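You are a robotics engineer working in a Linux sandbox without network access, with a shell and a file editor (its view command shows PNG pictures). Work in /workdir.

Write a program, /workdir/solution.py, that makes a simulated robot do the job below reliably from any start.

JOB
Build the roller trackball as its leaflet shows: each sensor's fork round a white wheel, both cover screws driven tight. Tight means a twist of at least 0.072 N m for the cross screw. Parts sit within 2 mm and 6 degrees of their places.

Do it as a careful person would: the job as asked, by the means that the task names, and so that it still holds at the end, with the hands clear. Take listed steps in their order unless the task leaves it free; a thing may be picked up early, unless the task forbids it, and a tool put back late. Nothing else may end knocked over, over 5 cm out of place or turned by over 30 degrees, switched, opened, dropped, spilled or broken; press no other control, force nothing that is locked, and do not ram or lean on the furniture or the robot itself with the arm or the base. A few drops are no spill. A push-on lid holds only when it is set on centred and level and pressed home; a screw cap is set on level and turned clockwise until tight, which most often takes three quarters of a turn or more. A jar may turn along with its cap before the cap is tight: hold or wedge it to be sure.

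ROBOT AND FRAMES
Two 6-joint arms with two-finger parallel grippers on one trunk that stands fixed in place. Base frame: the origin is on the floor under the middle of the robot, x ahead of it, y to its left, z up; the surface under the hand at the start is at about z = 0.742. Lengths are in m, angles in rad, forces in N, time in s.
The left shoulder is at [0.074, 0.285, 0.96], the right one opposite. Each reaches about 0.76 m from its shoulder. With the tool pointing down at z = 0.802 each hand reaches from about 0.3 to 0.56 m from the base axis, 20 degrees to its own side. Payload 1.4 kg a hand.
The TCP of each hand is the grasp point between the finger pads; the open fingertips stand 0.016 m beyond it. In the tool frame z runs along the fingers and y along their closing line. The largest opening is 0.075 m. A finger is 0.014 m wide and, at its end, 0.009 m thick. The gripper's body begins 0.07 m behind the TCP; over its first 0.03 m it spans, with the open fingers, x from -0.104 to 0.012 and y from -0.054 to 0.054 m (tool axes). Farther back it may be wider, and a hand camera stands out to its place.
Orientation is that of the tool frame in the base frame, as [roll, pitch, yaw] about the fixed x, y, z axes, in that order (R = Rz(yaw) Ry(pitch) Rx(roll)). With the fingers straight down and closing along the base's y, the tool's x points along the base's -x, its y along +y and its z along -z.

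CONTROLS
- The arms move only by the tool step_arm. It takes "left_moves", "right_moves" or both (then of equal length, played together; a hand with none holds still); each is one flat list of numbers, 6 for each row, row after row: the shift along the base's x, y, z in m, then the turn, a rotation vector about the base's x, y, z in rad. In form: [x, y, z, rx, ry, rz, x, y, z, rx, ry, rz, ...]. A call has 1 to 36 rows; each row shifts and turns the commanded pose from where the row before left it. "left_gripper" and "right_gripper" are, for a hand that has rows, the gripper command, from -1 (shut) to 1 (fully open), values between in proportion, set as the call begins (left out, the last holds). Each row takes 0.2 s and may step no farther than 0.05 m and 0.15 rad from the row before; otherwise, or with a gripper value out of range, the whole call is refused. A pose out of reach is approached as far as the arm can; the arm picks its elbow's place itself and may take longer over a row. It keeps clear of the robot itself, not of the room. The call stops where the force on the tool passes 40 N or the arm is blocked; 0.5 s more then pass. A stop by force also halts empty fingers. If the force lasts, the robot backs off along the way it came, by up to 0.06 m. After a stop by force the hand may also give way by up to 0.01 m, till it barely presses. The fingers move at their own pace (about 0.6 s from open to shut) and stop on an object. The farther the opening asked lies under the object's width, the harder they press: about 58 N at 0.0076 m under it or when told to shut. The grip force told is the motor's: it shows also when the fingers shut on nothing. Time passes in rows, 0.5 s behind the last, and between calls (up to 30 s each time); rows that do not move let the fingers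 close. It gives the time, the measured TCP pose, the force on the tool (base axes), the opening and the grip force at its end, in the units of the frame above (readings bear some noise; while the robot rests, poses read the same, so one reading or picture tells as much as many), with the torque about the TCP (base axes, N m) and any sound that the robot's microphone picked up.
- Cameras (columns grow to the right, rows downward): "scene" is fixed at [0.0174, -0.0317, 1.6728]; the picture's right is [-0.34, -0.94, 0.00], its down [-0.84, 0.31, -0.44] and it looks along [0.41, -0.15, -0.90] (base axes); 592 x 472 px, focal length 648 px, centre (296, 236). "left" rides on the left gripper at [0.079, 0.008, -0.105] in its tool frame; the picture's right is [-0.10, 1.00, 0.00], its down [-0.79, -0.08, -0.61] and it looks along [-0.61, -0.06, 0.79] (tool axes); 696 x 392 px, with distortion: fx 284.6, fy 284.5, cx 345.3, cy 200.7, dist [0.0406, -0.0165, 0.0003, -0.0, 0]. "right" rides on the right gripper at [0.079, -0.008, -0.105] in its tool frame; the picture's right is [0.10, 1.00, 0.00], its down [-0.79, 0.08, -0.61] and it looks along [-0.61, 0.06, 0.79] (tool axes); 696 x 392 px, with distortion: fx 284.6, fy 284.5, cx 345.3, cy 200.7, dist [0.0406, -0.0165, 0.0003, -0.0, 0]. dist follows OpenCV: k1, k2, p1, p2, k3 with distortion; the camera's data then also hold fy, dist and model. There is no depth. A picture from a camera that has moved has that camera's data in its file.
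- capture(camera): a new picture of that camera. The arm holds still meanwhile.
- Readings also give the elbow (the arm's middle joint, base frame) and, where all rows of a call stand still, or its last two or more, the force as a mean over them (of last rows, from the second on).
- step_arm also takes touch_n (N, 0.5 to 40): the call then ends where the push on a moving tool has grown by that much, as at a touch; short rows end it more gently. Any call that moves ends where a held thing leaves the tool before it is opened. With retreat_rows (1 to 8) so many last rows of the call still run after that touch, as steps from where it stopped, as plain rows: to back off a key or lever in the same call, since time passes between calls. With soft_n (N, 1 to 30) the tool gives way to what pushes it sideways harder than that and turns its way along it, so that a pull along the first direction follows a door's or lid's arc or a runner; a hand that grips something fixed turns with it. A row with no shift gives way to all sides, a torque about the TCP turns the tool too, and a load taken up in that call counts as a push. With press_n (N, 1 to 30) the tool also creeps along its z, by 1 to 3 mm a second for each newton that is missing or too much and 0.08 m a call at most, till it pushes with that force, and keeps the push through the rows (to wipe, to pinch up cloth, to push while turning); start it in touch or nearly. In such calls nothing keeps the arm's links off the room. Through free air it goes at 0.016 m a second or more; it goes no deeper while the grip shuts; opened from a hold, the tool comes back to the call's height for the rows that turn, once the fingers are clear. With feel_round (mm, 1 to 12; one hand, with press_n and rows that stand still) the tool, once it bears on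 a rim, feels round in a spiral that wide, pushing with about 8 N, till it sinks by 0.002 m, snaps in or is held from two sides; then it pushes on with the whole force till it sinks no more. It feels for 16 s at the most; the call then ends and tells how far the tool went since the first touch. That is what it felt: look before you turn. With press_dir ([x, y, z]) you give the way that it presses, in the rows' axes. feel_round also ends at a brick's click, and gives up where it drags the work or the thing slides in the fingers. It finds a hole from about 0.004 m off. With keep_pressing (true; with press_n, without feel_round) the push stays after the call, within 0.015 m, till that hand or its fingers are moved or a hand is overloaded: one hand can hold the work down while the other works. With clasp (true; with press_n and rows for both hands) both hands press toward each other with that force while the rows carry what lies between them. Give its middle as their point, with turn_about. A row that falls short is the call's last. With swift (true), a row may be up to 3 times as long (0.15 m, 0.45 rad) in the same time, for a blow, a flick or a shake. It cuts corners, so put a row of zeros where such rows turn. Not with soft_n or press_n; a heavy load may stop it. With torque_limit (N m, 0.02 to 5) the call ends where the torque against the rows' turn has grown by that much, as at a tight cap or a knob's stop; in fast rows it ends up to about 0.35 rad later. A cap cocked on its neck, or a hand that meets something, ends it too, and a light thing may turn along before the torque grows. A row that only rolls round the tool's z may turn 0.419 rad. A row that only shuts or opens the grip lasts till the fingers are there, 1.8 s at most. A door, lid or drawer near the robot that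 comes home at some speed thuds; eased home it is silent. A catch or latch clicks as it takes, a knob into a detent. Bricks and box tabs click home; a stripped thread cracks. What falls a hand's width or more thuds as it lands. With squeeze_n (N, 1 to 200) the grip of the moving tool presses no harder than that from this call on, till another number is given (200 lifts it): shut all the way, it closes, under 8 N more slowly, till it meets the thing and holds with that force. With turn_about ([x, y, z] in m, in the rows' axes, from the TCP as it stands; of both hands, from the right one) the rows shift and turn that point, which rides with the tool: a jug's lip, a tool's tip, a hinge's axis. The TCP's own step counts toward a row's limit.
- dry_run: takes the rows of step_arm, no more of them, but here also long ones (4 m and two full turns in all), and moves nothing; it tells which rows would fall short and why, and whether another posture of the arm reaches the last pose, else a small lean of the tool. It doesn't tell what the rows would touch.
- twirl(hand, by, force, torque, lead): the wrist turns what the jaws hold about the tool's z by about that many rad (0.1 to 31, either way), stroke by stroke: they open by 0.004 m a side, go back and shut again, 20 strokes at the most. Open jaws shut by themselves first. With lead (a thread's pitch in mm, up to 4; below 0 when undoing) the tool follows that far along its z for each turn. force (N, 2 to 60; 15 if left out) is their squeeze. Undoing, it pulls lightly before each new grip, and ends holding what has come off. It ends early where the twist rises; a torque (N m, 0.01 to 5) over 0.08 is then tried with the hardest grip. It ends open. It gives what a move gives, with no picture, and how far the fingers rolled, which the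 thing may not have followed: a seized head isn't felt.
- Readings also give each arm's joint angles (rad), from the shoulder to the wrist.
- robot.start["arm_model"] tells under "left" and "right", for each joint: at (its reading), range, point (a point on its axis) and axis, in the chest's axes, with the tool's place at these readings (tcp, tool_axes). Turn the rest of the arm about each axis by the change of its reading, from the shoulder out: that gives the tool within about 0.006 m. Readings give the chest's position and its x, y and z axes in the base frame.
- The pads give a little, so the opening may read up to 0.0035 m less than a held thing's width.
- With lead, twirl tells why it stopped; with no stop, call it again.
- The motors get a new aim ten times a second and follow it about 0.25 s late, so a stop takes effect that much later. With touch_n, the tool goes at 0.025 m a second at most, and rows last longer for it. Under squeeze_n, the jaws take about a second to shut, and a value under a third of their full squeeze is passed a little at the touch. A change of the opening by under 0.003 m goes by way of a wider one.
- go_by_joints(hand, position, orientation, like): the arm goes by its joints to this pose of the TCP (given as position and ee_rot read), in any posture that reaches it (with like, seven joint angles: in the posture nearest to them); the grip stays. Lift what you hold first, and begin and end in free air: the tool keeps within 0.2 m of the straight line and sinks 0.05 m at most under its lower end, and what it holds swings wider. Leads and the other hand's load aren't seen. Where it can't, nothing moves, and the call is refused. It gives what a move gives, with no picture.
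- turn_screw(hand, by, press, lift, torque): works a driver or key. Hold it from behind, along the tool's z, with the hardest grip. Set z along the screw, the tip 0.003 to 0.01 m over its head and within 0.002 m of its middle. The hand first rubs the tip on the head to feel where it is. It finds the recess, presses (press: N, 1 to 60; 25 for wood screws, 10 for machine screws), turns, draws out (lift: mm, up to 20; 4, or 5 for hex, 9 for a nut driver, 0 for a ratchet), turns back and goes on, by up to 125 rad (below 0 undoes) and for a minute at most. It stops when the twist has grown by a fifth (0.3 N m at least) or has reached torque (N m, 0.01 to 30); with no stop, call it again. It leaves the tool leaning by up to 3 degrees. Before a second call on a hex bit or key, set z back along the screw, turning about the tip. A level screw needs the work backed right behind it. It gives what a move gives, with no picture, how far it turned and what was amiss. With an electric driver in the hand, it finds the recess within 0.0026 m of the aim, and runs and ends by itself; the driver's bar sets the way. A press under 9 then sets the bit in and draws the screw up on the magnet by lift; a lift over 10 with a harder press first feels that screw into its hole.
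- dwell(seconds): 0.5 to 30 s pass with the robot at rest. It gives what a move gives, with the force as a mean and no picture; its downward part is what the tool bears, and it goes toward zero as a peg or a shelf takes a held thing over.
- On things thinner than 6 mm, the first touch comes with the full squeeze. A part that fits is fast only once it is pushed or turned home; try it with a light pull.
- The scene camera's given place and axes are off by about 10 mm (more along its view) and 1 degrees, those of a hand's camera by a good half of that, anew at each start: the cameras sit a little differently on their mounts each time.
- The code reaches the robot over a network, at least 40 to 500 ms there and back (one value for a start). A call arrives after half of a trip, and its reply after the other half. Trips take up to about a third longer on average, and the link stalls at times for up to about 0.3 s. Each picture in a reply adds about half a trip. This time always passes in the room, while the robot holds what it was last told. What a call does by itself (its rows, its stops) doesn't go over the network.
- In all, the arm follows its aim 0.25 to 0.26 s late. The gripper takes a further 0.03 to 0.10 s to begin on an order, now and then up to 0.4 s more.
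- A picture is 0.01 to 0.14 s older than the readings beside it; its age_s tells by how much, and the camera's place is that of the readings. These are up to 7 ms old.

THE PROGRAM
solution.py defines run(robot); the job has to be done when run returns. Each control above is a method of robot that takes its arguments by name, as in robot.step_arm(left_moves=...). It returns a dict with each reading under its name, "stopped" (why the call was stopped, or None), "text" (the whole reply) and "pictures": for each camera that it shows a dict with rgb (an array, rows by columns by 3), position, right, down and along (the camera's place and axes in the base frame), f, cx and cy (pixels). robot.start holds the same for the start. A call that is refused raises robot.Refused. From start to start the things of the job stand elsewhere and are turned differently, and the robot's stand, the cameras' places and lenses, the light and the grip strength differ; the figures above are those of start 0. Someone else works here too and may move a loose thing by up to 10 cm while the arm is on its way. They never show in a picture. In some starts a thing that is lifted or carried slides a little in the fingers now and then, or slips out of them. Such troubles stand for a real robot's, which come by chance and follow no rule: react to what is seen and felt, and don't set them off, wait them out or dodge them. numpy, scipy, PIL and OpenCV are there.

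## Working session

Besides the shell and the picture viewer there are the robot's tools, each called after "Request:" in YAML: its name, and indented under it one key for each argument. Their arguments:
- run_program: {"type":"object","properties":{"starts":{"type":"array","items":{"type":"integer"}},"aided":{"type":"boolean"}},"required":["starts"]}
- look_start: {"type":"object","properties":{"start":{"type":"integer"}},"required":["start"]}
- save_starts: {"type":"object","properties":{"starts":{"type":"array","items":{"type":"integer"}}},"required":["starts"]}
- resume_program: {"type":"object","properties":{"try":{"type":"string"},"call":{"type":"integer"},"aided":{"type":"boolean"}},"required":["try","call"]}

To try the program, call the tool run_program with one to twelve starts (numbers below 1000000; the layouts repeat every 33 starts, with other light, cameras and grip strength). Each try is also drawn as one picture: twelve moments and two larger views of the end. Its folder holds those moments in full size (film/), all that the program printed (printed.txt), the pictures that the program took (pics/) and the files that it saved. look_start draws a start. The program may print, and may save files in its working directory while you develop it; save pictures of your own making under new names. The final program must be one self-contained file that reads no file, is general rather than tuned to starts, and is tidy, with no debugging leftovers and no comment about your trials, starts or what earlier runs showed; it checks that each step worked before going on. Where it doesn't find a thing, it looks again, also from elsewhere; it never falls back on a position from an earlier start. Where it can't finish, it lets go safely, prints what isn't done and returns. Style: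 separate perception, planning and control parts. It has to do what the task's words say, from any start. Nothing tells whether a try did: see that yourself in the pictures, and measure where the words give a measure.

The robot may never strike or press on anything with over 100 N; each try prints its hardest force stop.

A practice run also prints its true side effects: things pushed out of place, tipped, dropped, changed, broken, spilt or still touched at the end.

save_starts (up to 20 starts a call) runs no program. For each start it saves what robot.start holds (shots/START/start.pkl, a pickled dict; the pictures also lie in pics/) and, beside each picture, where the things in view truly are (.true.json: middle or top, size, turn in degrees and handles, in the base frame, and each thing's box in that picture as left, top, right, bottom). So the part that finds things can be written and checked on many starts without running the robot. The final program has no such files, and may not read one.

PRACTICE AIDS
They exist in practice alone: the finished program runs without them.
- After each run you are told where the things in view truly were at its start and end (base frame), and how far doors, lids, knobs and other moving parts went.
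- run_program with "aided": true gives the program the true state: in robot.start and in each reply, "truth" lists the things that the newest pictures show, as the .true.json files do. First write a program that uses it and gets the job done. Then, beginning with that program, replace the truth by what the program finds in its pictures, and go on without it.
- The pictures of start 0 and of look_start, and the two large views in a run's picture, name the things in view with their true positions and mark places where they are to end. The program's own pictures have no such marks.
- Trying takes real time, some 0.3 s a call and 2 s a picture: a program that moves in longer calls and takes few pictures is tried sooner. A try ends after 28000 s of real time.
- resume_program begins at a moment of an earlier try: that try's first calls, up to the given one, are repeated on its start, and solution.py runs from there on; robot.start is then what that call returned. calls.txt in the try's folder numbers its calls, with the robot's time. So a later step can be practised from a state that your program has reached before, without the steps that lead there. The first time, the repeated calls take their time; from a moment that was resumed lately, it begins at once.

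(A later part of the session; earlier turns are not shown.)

View /workdir/runs/037_start16/film.png

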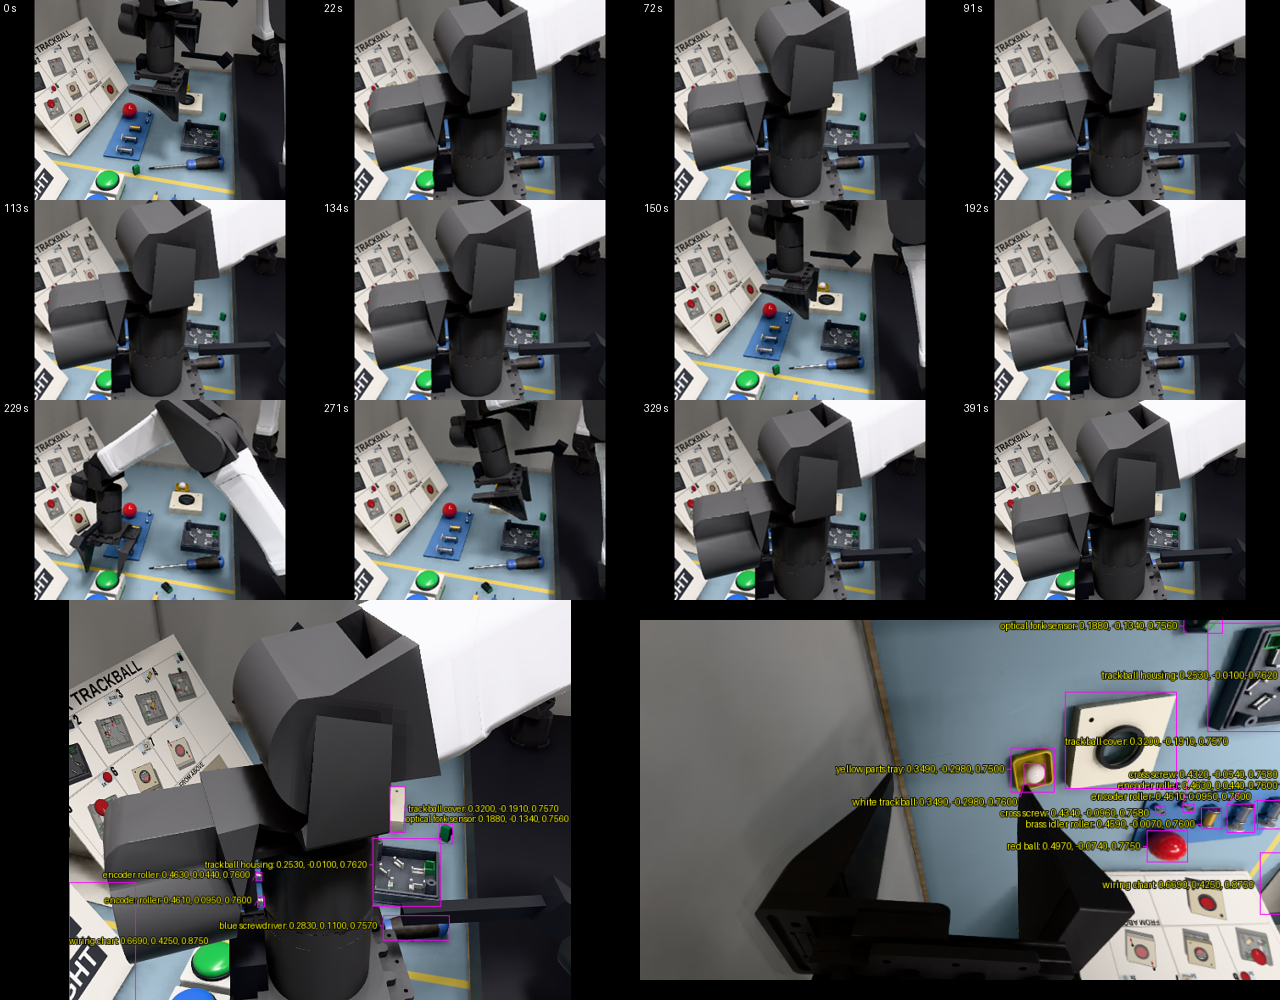

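```bash
cd /workdir && wc -l src/*.py
```

```text
   209 src/a_geometry.py
   125 src/b_shapes.py
    86 src/c_chain.py
   181 src/d_match.py
   222 src/e_world.py
   160 src/f_search.py
   131 src/g_survey.py
   275 src/h_plan.py
   211 src/i_arm.py
   297 src/j_handle.py
   177 src/k_job.py
  2074 total
```

```bash
cd /workdir && cat src/a_*.py src/b_*.py src/c_*.py
```

```text
"""Builds the roller trackball.

The file has four parts: geometry (frames and the shapes of the things), perception
(fitting those shapes to the hand cameras' pictures), planning (grasps, reach, clearance)
and control (moving the soft arms, and the steps of the job).
Poses are 4 x 4 matrices in metres; shapes are written down in millimetres.
"""
import functools
import itertools

import cv2
import numpy as np
from scipy.optimize import least_squares
from scipy.spatial import ConvexHull, cKDTree
from scipy.spatial.transform import Rotation

MM = 1e-3
DEG = np.pi / 180
TABLE = 0.742
HANDS = ("left", "right")
UP = np.array([0.0, 0.0, 1.0])


# ======================================================================================
# Geometry
# ======================================================================================

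def skew(v):
    return np.array([[0, -v[2], v[1]], [v[2], 0, -v[0]], [-v[1], v[0], 0]])


def rotation(vector):
    angle = np.linalg.norm(vector)
    if angle < 1e-12:
        return np.eye(3)
    k = skew(np.asarray(vector) / angle)
    return np.eye(3) + np.sin(angle) * k + (1 - np.cos(angle)) * k @ k


def turn_of(matrix):
    """The rotation vector of a rotation matrix (or of a pose)."""
    sines = np.array([matrix[2, 1] - matrix[1, 2], matrix[0, 2] - matrix[2, 0], matrix[1, 0] - matrix[0, 1]]) / 2
    angle = np.arctan2(np.linalg.norm(sines), (np.trace(matrix[:3, :3]) - 1) / 2)
    return sines / np.sinc(angle / np.pi) if angle < 3 else Rotation.from_matrix(matrix[:3, :3]).as_rotvec()


def pose(position=(0, 0, 0), matrix=np.eye(3)):
    result = np.eye(4)
    result[:3, :3] = matrix
    result[:3, 3] = position
    return result


def shift(x=0.0, y=0.0, z=0.0):
    return pose((x, y, z))


def turn(x=0.0, y=0.0, z=0.0):
    return pose(matrix=rotation((x, y, z)))


def flat(x, y, yaw, z=TABLE):
    return pose((x, y, z), rotation((0, 0, yaw)))


def inverse(frame):
    return pose(-frame[:3, :3].T @ frame[:3, 3], frame[:3, :3].T)


def apply(frame, points):
    """Points carried by a pose, or by each of many poses."""
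    offset = frame[:3, 3] if frame.ndim == 2 else frame[..., None, :3, 3]
    return np.asarray(points) @ np.swapaxes(frame[..., :3, :3], -1, -2) + offset


def nudge(step):
    """The pose of a six-vector: shift, then rotation vector."""
    return pose(step[:3], rotation(step[3:6]))


def step_of(frame):
    return np.r_[frame[:3, 3], turn_of(frame)]


def gap_between(start, end):
    """Shift and turn, in the base's axes, that take one pose to another."""
    return np.r_[end[:3, 3] - start[:3, 3], turn_of(end[:3, :3] @ start[:3, :3].T)]


def moved_by(frame, step):
    return pose(frame[:3, 3] + step[:3], rotation(step[3:6]) @ frame[:3, :3])


def blend(start, end, share):
    return moved_by(start, gap_between(start, end) * share)


def adjoint(frame):
    """The matrix that carries a small step from a frame's own axes into its parent's."""
    matrix = frame[:3, :3]
    return np.block([[matrix, skew(frame[:3, 3]) @ matrix], [np.zeros((3, 3)), matrix]])


def yaw_of(frame):
    return np.arctan2(frame[1, 0], frame[0, 0])


def wrap(angle, period=2 * np.pi):
    return (angle + period / 2) % period - period / 2


def unit(vector):
    return vector / np.linalg.norm(vector, axis=-1, keepdims=True)


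class Shape:
    """A union of convex pieces, each (corner points in mm, material); clarity is how well its edges tend to show."""

    def __init__(self, pieces, spacing=1.5, clarity=1.0):
        self.pieces, self.materials, self.clarity = pieces, [material for _, material in pieces], clarity
        self.corners = np.vstack([points for points, _ in pieces]) * MM
        self.planes, self.middles, self.radii = [], [], []
        ends, shares, faces = [], [], []
        first = 0
        for points, _ in pieces:
            points = np.asarray(points, float) * MM
            hull = ConvexHull(points)
            self.planes.append(np.unique(hull.equations.round(7), axis=0))
            self.middles.append((points.min(0) + points.max(0)) / 2)
            self.radii.append(np.linalg.norm(points - self.middles[-1], axis=1).max())
            for face, neighbours in enumerate(hull.neighbors):
                for corner, other in enumerate(neighbours):
                    normals = hull.equations[[face, other], :3]
                    if other < face or normals[0] @ normals[1] > 0.99999:
                        continue
                    a, b = np.delete(hull.simplices[face], corner)
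                    count = max(1, int(np.linalg.norm(points[a] - points[b]) / MM / spacing + 0.37))
                    ends += [(first + a, first + b)] * count
                    shares += list((np.arange(count) + 0.5) / count)
                    faces += [normals] * count
            first += len(points)
        self.middles, self.radii = np.array(self.middles), np.array(self.radii)
        self.ends, self.shares, self.faces = np.array(ends), np.array(shares)[:, None], np.array(faces)
        a, b = self.corners[self.ends[:, 0]], self.corners[self.ends[:, 1]]
        self.points, self.tangents = a + (b - a) * self.shares, unit(b - a)
        self.sharp = (self.faces[:, 0] * self.faces[:, 1]).sum(1) < 0.85

    def outline(self, eye):
        """Indices of the edge points that face the eye: creases and silhouettes."""
        facing = np.einsum("nkj,nj->nk", self.faces, eye - self.points) > 0
        return np.flatnonzero((facing[:, 0] != facing[:, 1]) | (facing[:, 0] & self.sharp))

    def cast(self, eye, rays):
        """For unit rays from the eye: distance, piece and normal of the first hit."""
        depth = np.full(len(rays), np.inf)
        piece = np.full(len(rays), -1)
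        normal = np.zeros((len(rays), 3))
        offsets = self.middles - eye
        near = (offsets ** 2).sum(1)[:, None] - (offsets @ rays.T) ** 2 < self.radii[:, None] ** 2
        for index in np.flatnonzero(near.any(1)):
            chosen, planes = np.flatnonzero(near[index]), self.planes[index]
            slope = rays[chosen] @ planes[:, :3].T + 1e-12
            reach = -(planes[:, :3] @ eye + planes[:, 3]) / slope
            entries = np.where(slope < 0, reach, -np.inf)
            face = entries.argmax(1)
            entry = entries[np.arange(len(chosen)), face]
            hit = (entry < np.where(slope > 0, reach, np.inf).min(1)) & (entry > 0) & (entry < depth[chosen])
            chosen = chosen[hit]
            depth[chosen], piece[chosen], normal[chosen] = entry[hit], index, planes[face[hit], :3]
        return depth, piece, normal

    def gap(self, points, cap):
        """About how far points are from the shape, up to a cap; negative inside it."""
        gaps = np.full(len(points), cap)
        near = np.flatnonzero(((points > self.corners.min(0) - cap) & (points < self.corners.max(0) + cap)).all(1))
        for planes, middle, radius in zip(self.planes, self.middles, self.radii) if len(near) else ():
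            chosen = near[((points[near] - middle) ** 2).sum(1) < (radius + cap) ** 2]
            gaps[chosen] = np.minimum(gaps[chosen], (points[chosen] @ planes[:, :3].T + planes[:, 3]).max(1))
        return gaps


def box(xs, ys, zs, material):
    return np.array(list(itertools.product(xs, ys, zs)), float), material


def rod(stations, material, axis=2, at=(0, 0), sides=20):
    """A turned piece along one axis, from (place on the axis, radius) stations."""
    angles = np.arange(sides) * 2 * np.pi / sides
    grow = 2 / (1 + np.cos(np.pi / sides))
    points = np.array([(at[0] + grow * radius * np.cos(a), at[1] + grow * radius * np.sin(a), place)
                       for place, radius in stations for a in angles])
    return np.roll(points, (axis + 1) % 3, axis=1), material


def wall(inner, outer, span, foot, top, bevel, material):
    """A wall across x whose top is bevelled (by width and depth) toward its inner face."""
    way = np.sign(outer - inner)
    profile = [(inner, foot), (outer, foot), (outer, top), (inner + way * bevel[0], top), (inner, top - bevel[1])]
    return np.array([(x, y, z) for x, z in profile for y in span], float), material


def placed(pieces, x=0.0, y=0.0, z=0.0, yaw=0.0):
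    frame = flat(x, y, yaw * DEG, z)
    return [(apply(frame, points), material) for points, material in pieces]


def mirrored(pieces):
    """The pieces reflected in the housing's diagonal."""
    return [(points[:, [1, 0, 2]] * [-1, -1, 1], material) for points, material in pieces]
COLOURS = {name: np.array(rgb, float) for name, rgb in dict(
    table=(.55, .65, .68), grey=(.33, .33, .35), white=(.85, .85, .82), green=(.1, .55, .22),
    black=(.06, .06, .06), finger=(.13, .13, .13), steel=(.62, .6, .56), seal=(.5, .08, .1),
    brass=(.8, .6, .15), blue=(.2, .4, .68), red=(.8, .08, .1), cream=(.92, .88, .78),
    ring=(.18, .18, .18), hollow=(.3, .36, .38), rubber=(.16, .14, .12), handle=(.15, .28, .62),
    zinc=(.3, .28, .26), chrome=(np.nan, np.nan, np.nan)).items()}


def cradle(floor, drop, material):
    """The pair of bearing seats that carries a roller along x."""
    side = [wall(7.95, 10.48, (-16.4, -12.0), floor, 18.95 - drop, (1.05, 1.3), material)]
    seat = [box((12.0, 16.4), (-7.95, 7.95), (floor, 10.3 - drop), material),
            wall(16.57, 18.9, (-7.04, 7.04), floor, 14.6 - drop, (0.8, 1.2), material)]
    seat += placed(side, yaw=90) + [(points * [1, -1, 1], material) for points, _ in placed(side, yaw=90)]
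    return seat + placed(seat, yaw=180)


def housing_pieces():
    pieces = [box((-55, 55), (-55, 55), (0, 6.1), "grey")]
    socket = []
    for yaw, inner, half in ((0, 8.42, 7.9), (90, 5.38, 10.94), (180, 8.42, 7.9), (270, 5.38, 10.94)):
        pieces += placed([box((50.3, 56), (-56, 56), (0, 21.7), "grey"),
                          box((50.3, 53), (-53, 53), (21.7, 25.4), "grey")], yaw=yaw)
        top = 11.06 if yaw == 270 else 17.0
        socket += placed([wall(inner, inner + 2.52, (-half, half), 6.1, top, (0.9, 0.9), "green")], yaw=yaw)
    for at in SCREW_HOLES:
        pieces += [rod([(6.1, 7), (41, 7)], "grey", at=at), rod([(40, 3.1), (41.02, 3.1)], "black", at=at, sides=12)]
    half = placed(cradle(6.1, 0, "white"), 0, 24) + placed(socket, 27, 41)
    return pieces + half + mirrored(half) + placed(cradle(6.1, 0, "white"), 16.97, -16.97, yaw=45)


def rest_pieces():
    pieces = [box((-112, 112), (-52, 52), (0, 5), "blue")]
    for x in REST_CRADLES:
        pieces += placed(cradle(5, 1.05, "blue"), x, -11.75, yaw=90)
    return pieces + [rod([(5, 6), (12, 6)], "blue", at=at) for at in REST_POSTS]


def roller_pieces(drum):
    pieces = [rod([(-12.15, 5.8), (12.15, 5.8)], drum, 0)]
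    for way in (1, -1):
        pieces += [rod([(way * 12.15, 7.1), (way * 16.1, 7.1)], "steel", 0),
                   rod([(way * 12.12, 6.6), (way * 16.13, 6.6)], "seal", 0),
                   rod([(way * 14.0, 3.5), (way * 16.16, 3.5)], "steel", 0, sides=12)]
    return pieces


def cover_pieces():
    holes = [rod([(22, 2.9), (23.12, 2.9)], "black", at=at, sides=12) for at in SCREW_HOLES]
    return holes + [box((-56, 56), (-56, 56), (0, 23.1), "cream"), rod([(23.1, 28.9), (31.2, 28.9)], "ring", sides=32),
                    rod([(23.1, 22.5), (31.22, 22.5)], "hollow", sides=32)]


def ball_pieces():
    return [rod([(25.2 * np.sin(a), 25.2 * np.cos(a)) for a in np.linspace(-1.45, 1.45, 15)], "red", sides=28)]


def finger_pieces(opening):
    """Both fingers in the tool's frame, at an opening in mm."""
    tip = [(3.44, 0.05, 15.05), (-6.09, 0.05, 14.87), (5.38, 2.35, 16.05), (-6.09, 2.35, 13.87),
           (-18.61, -0.05, -0.12), (-16.61, 3.35, -0.12)]
    knee = [(4.54, 2, -9.39), (4.24, 7.5, -9.39), (-27.1, 0.56, -9.39), (-19.1, 7.5, -9.39)]
    root = [(5, 3, -50), (-64.28, 3.23, -50), (5.7, 23.2, -50.3), (-52.3, 20, -50.3), (4, 26, -60),
            (-52.3, 23, -60), (4, 6, -58), (-64.28, 6, -58)]
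    return [((np.array(points) + [0, opening / 2, 0]) * [1, way, 1], "finger")
            for way in (1, -1) for points in (tip + knee, knee + root)]


@functools.lru_cache(maxsize=None)
def jaws(opening):
    """The fingers and the palm, at an opening in mm."""
    return Shape(finger_pieces(opening) + [box((-104, 12), (-54, 54), (-100, -60), "finger")], 2)


SCREW_HOLES = ((41.05, -41.05), (-41.05, 41.05))
REST_CRADLES = (-92.55, -41.24, 9.88)
REST_POSTS = ((56.3, -39.85), (98.3, -39.85))
COVER_FOOT = 21.7
BALL_HEIGHT = 37.7

HOUSING = Shape(housing_pieces())
REST = Shape(rest_pieces())
COVER = Shape(cover_pieces())
BALL = Shape(ball_pieces(), 3, 0.5)
CLOSED = Shape([box((-56, 56), (-56, 56), (0, COVER_FOOT), "grey")] + placed(cover_pieces(), z=COVER_FOOT)
               + placed(ball_pieces(), z=BALL_HEIGHT))
IDLER = Shape(roller_pieces("brass"), 1)
ENCODER = Shape(roller_pieces("steel") + [rod([(16.1, 2.2), (26, 2.2)], "steel", 0, sides=12),
                                          rod([(26, 10.15), (28, 10.15)], "white", 0, sides=24)], 1)
SENSOR = Shape([box((-7.8, 7.8), (-4.7, 2.75), (0, 27.1), "black"), box((-7.8, 7.8), (2.75, 4.7), (0, 27.6), "green"),
                box((-7, 7), (-4.7, 2.75), (27.1, 27.8), "green"), box((2.4, 6.2), (-11, -4.7), (8, 16.5), "black"),
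                box((-6.2, -2.4), (-11, -4.7), (8, 16.5), "black")], 1, 0.8)
SCREW = Shape([rod([(-4, 4.4), (-0.8, 4.4), (0, 3.9)], "zinc"), rod([(-20, 2.5), (-4, 2.5)], "zinc")], 0.8, 0.7)
DRIVER = Shape([rod([(102, 0.8), (97.9, 3.05), (86.2, 3.05)], "rubber", 0, sides=10),
                rod([(86.2, 3.05), (-0.7, 3.05)], "chrome", 0, sides=10),
                rod([(-0.7, 7.2), (-1.9, 11.2), (-6.9, 13.35), (-19.3, 11.9)], "handle", 0),
                rod([(-19.3, 11.9), (-24.7, 12.7)], "handle", 0),
                rod([(-24.7, 12.7), (-42, 15.9), (-56, 16.2), (-85.6, 16.3)], "rubber", 0),
                rod([(-85.6, 16.3), (-95, 15.9), (-100.2, 11), (-101.5, 8.6)], "handle", 0)], 2)


def spot(x, y, z, yaw=0.0):
    """A level pose from millimetres and degrees."""
    return flat(x * MM, y * MM, yaw * DEG, z * MM)


# Where the parts wait on the blue rest, and where they belong in the housing.
ROLLER_RESTS = [spot(x, -11.75, 17.2, 90) for x in REST_CRADLES]
SCREW_RESTS = [spot(x, y, 25.5) for x, y in REST_POSTS]
BALL_REST = spot(78.3, 24.2, 32.6)
ENCODER_SEATS = [spot(0, 24, 17.8), spot(-24, 0, 17.8, -90)]
IDLER_SEAT = spot(16.97, -16.97, 17.8, 45)
SENSOR_SEATS = [spot(27, 41, 6.1), spot(-41, -27, 6.1, 90)]
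BALL_SEAT = spot(0, 0, BALL_HEIGHT)
COVER_SEAT = spot(0, 0, COVER_FOOT)
SCREW_SEATS = [spot(*hole, 53) for hole in SCREW_HOLES]
DRIVER_TIP = np.array([102 * MM, 0, 0])


LYING_DRIVER = spot(0, 0, 14) @ turn(y=4 * DEG)

LOADED_REST = Shape(rest_pieces() + [(apply(frame, points * MM) / MM, material) for shape, frame in zip(
    (ENCODER, ENCODER, IDLER), ROLLER_RESTS) for points, material in shape.pieces])


def turns_about(axis, angles):
    k = skew(axis)
    return np.eye(3) + np.sin(angles)[..., None, None] * k + (1 - np.cos(angles))[..., None, None] * (k @ k)


def dot(a, b):
    return (a * b).sum(-1)


def angle_about(axis, a, b):
    return np.arctan2(dot(axis, np.cross(a, b)), dot(a, b))


class Chain:
    """An arm's kinematics: a base yaw, three parallel pitch joints, a wrist yaw and a roll."""

    JOINTS = [0, 1, 3, 4, 5, 6]

    def __init__(self, model, chest):
        self.zero = np.array(model["at"])[self.JOINTS]
        self.limits = np.array(model["range"])[self.JOINTS]
        self.points = np.array(model["point"])[self.JOINTS] + chest
        self.axes = unit(np.array(model["axis"])[self.JOINTS])
        self.tool = pose(np.array(model["tcp"]) + chest, Rotation.from_matrix(np.array(model["tool_axes"]).T).as_matrix())
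        self.base = self.points[0] * [1, 1, 0]
        wrist = self.points[5] + self.axes[5] * dot(self.points[4] - self.points[5], self.axes[5])
        self.wrist = apply(inverse(self.tool), wrist)
        self.shoulder = np.array([np.linalg.norm((self.points[1] - self.base)[:2]), self.points[1, 2]])
        self.links = np.linalg.norm(np.diff(self.points[1:4], axis=0), axis=1)
        side, across = self.plane(self.tool, wrist)[1:]
        self.knuckle = np.array([across, np.cross(across, side)]) @ (self.points[3] - wrist)
        self.signs = np.sign(dot(self.axes, np.array([UP, side, side, side, across, self.tool[:3, 2]])))
        self.origin = self.angles(self.tool)
        self.limits[2, 0] = self.zero[2] - self.origin[2] + 0.2

    def plane(self, tool, wrist):
        """The arm's plane (outward and sideways) and the wrist yaw's axis."""
        outward = unit((wrist - self.base) * [1, 1, 0])
        side = np.cross(UP, outward)
        return outward, side, unit(np.cross(tool[..., :3, 2], side))

    def angles(self, tool):
        wrist = tool[..., :3, :3] @ self.wrist + tool[..., :3, 3]
        outward, side, across = self.plane(tool, wrist)
        knuckle = wrist + self.knuckle[0] * across + self.knuckle[1] * np.cross(across, side)
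        reach = dot(knuckle - self.base, outward) - self.shoulder[0] + 1j * (knuckle[..., 2] - self.shoulder[1])
        upper, fore = self.links
        cosine = (np.abs(reach) ** 2 - upper ** 2 - fore ** 2) / (2 * upper * fore)
        elbow = np.arccos(np.clip(cosine, -1, 1))
        lift = -np.angle(reach * np.conj(upper + fore * np.exp(-1j * elbow)))
        return np.stack([np.arctan2(outward[..., 1], outward[..., 0]), lift, elbow,
                         angle_about(side, outward, across) - lift - elbow,
                         angle_about(across, side, tool[..., :3, 2]),
                         angle_about(tool[..., :3, 2], across, -tool[..., :3, 0])], -1)

    def solve(self, tool):
        """Joint angles for one pose or many; they lie beyond their limits where it is out of reach."""
        joints = self.zero + self.signs * (self.angles(tool) - self.origin)
        middle = self.limits.mean(1)
        return middle + wrap(joints - middle)

    def forward(self, joints):
        """The tool's pose, and each joint's point and axis, for one set of angles or many."""
        matrix, offset = np.eye(3), np.zeros(np.shape(joints)[:-1] + (3,))
        points, axes = [], []
        for index, (point, axis) in enumerate(zip(self.points, self.axes)):
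            points.append(matrix @ point + offset)
            matrix = matrix @ turns_about(axis, (joints - self.zero)[..., index])
            offset = points[-1] - matrix @ point
            axes.append(matrix @ axis)
        tool = np.zeros(offset.shape[:-1] + (4, 4)) + np.eye(4)
        tool[..., :3, :3], tool[..., :3, 3] = matrix @ self.tool[:3, :3], matrix @ self.tool[:3, 3] + offset
        return tool, np.stack(points, -2), np.stack(axes, -2)

    def tool_at(self, joints):
        return self.forward(joints)[0]

    def jacobian(self, joints):
        tool, points, axes = self.forward(joints)
        return np.vstack([np.cross(axes, tool[:3, 3] - points).T, axes.T])

    def leeway(self, joints):
        """How far the nearest joint is from its limit; negative where out of reach."""
        return np.minimum(joints - self.limits[:, 0], self.limits[:, 1] - joints).min(-1)
```

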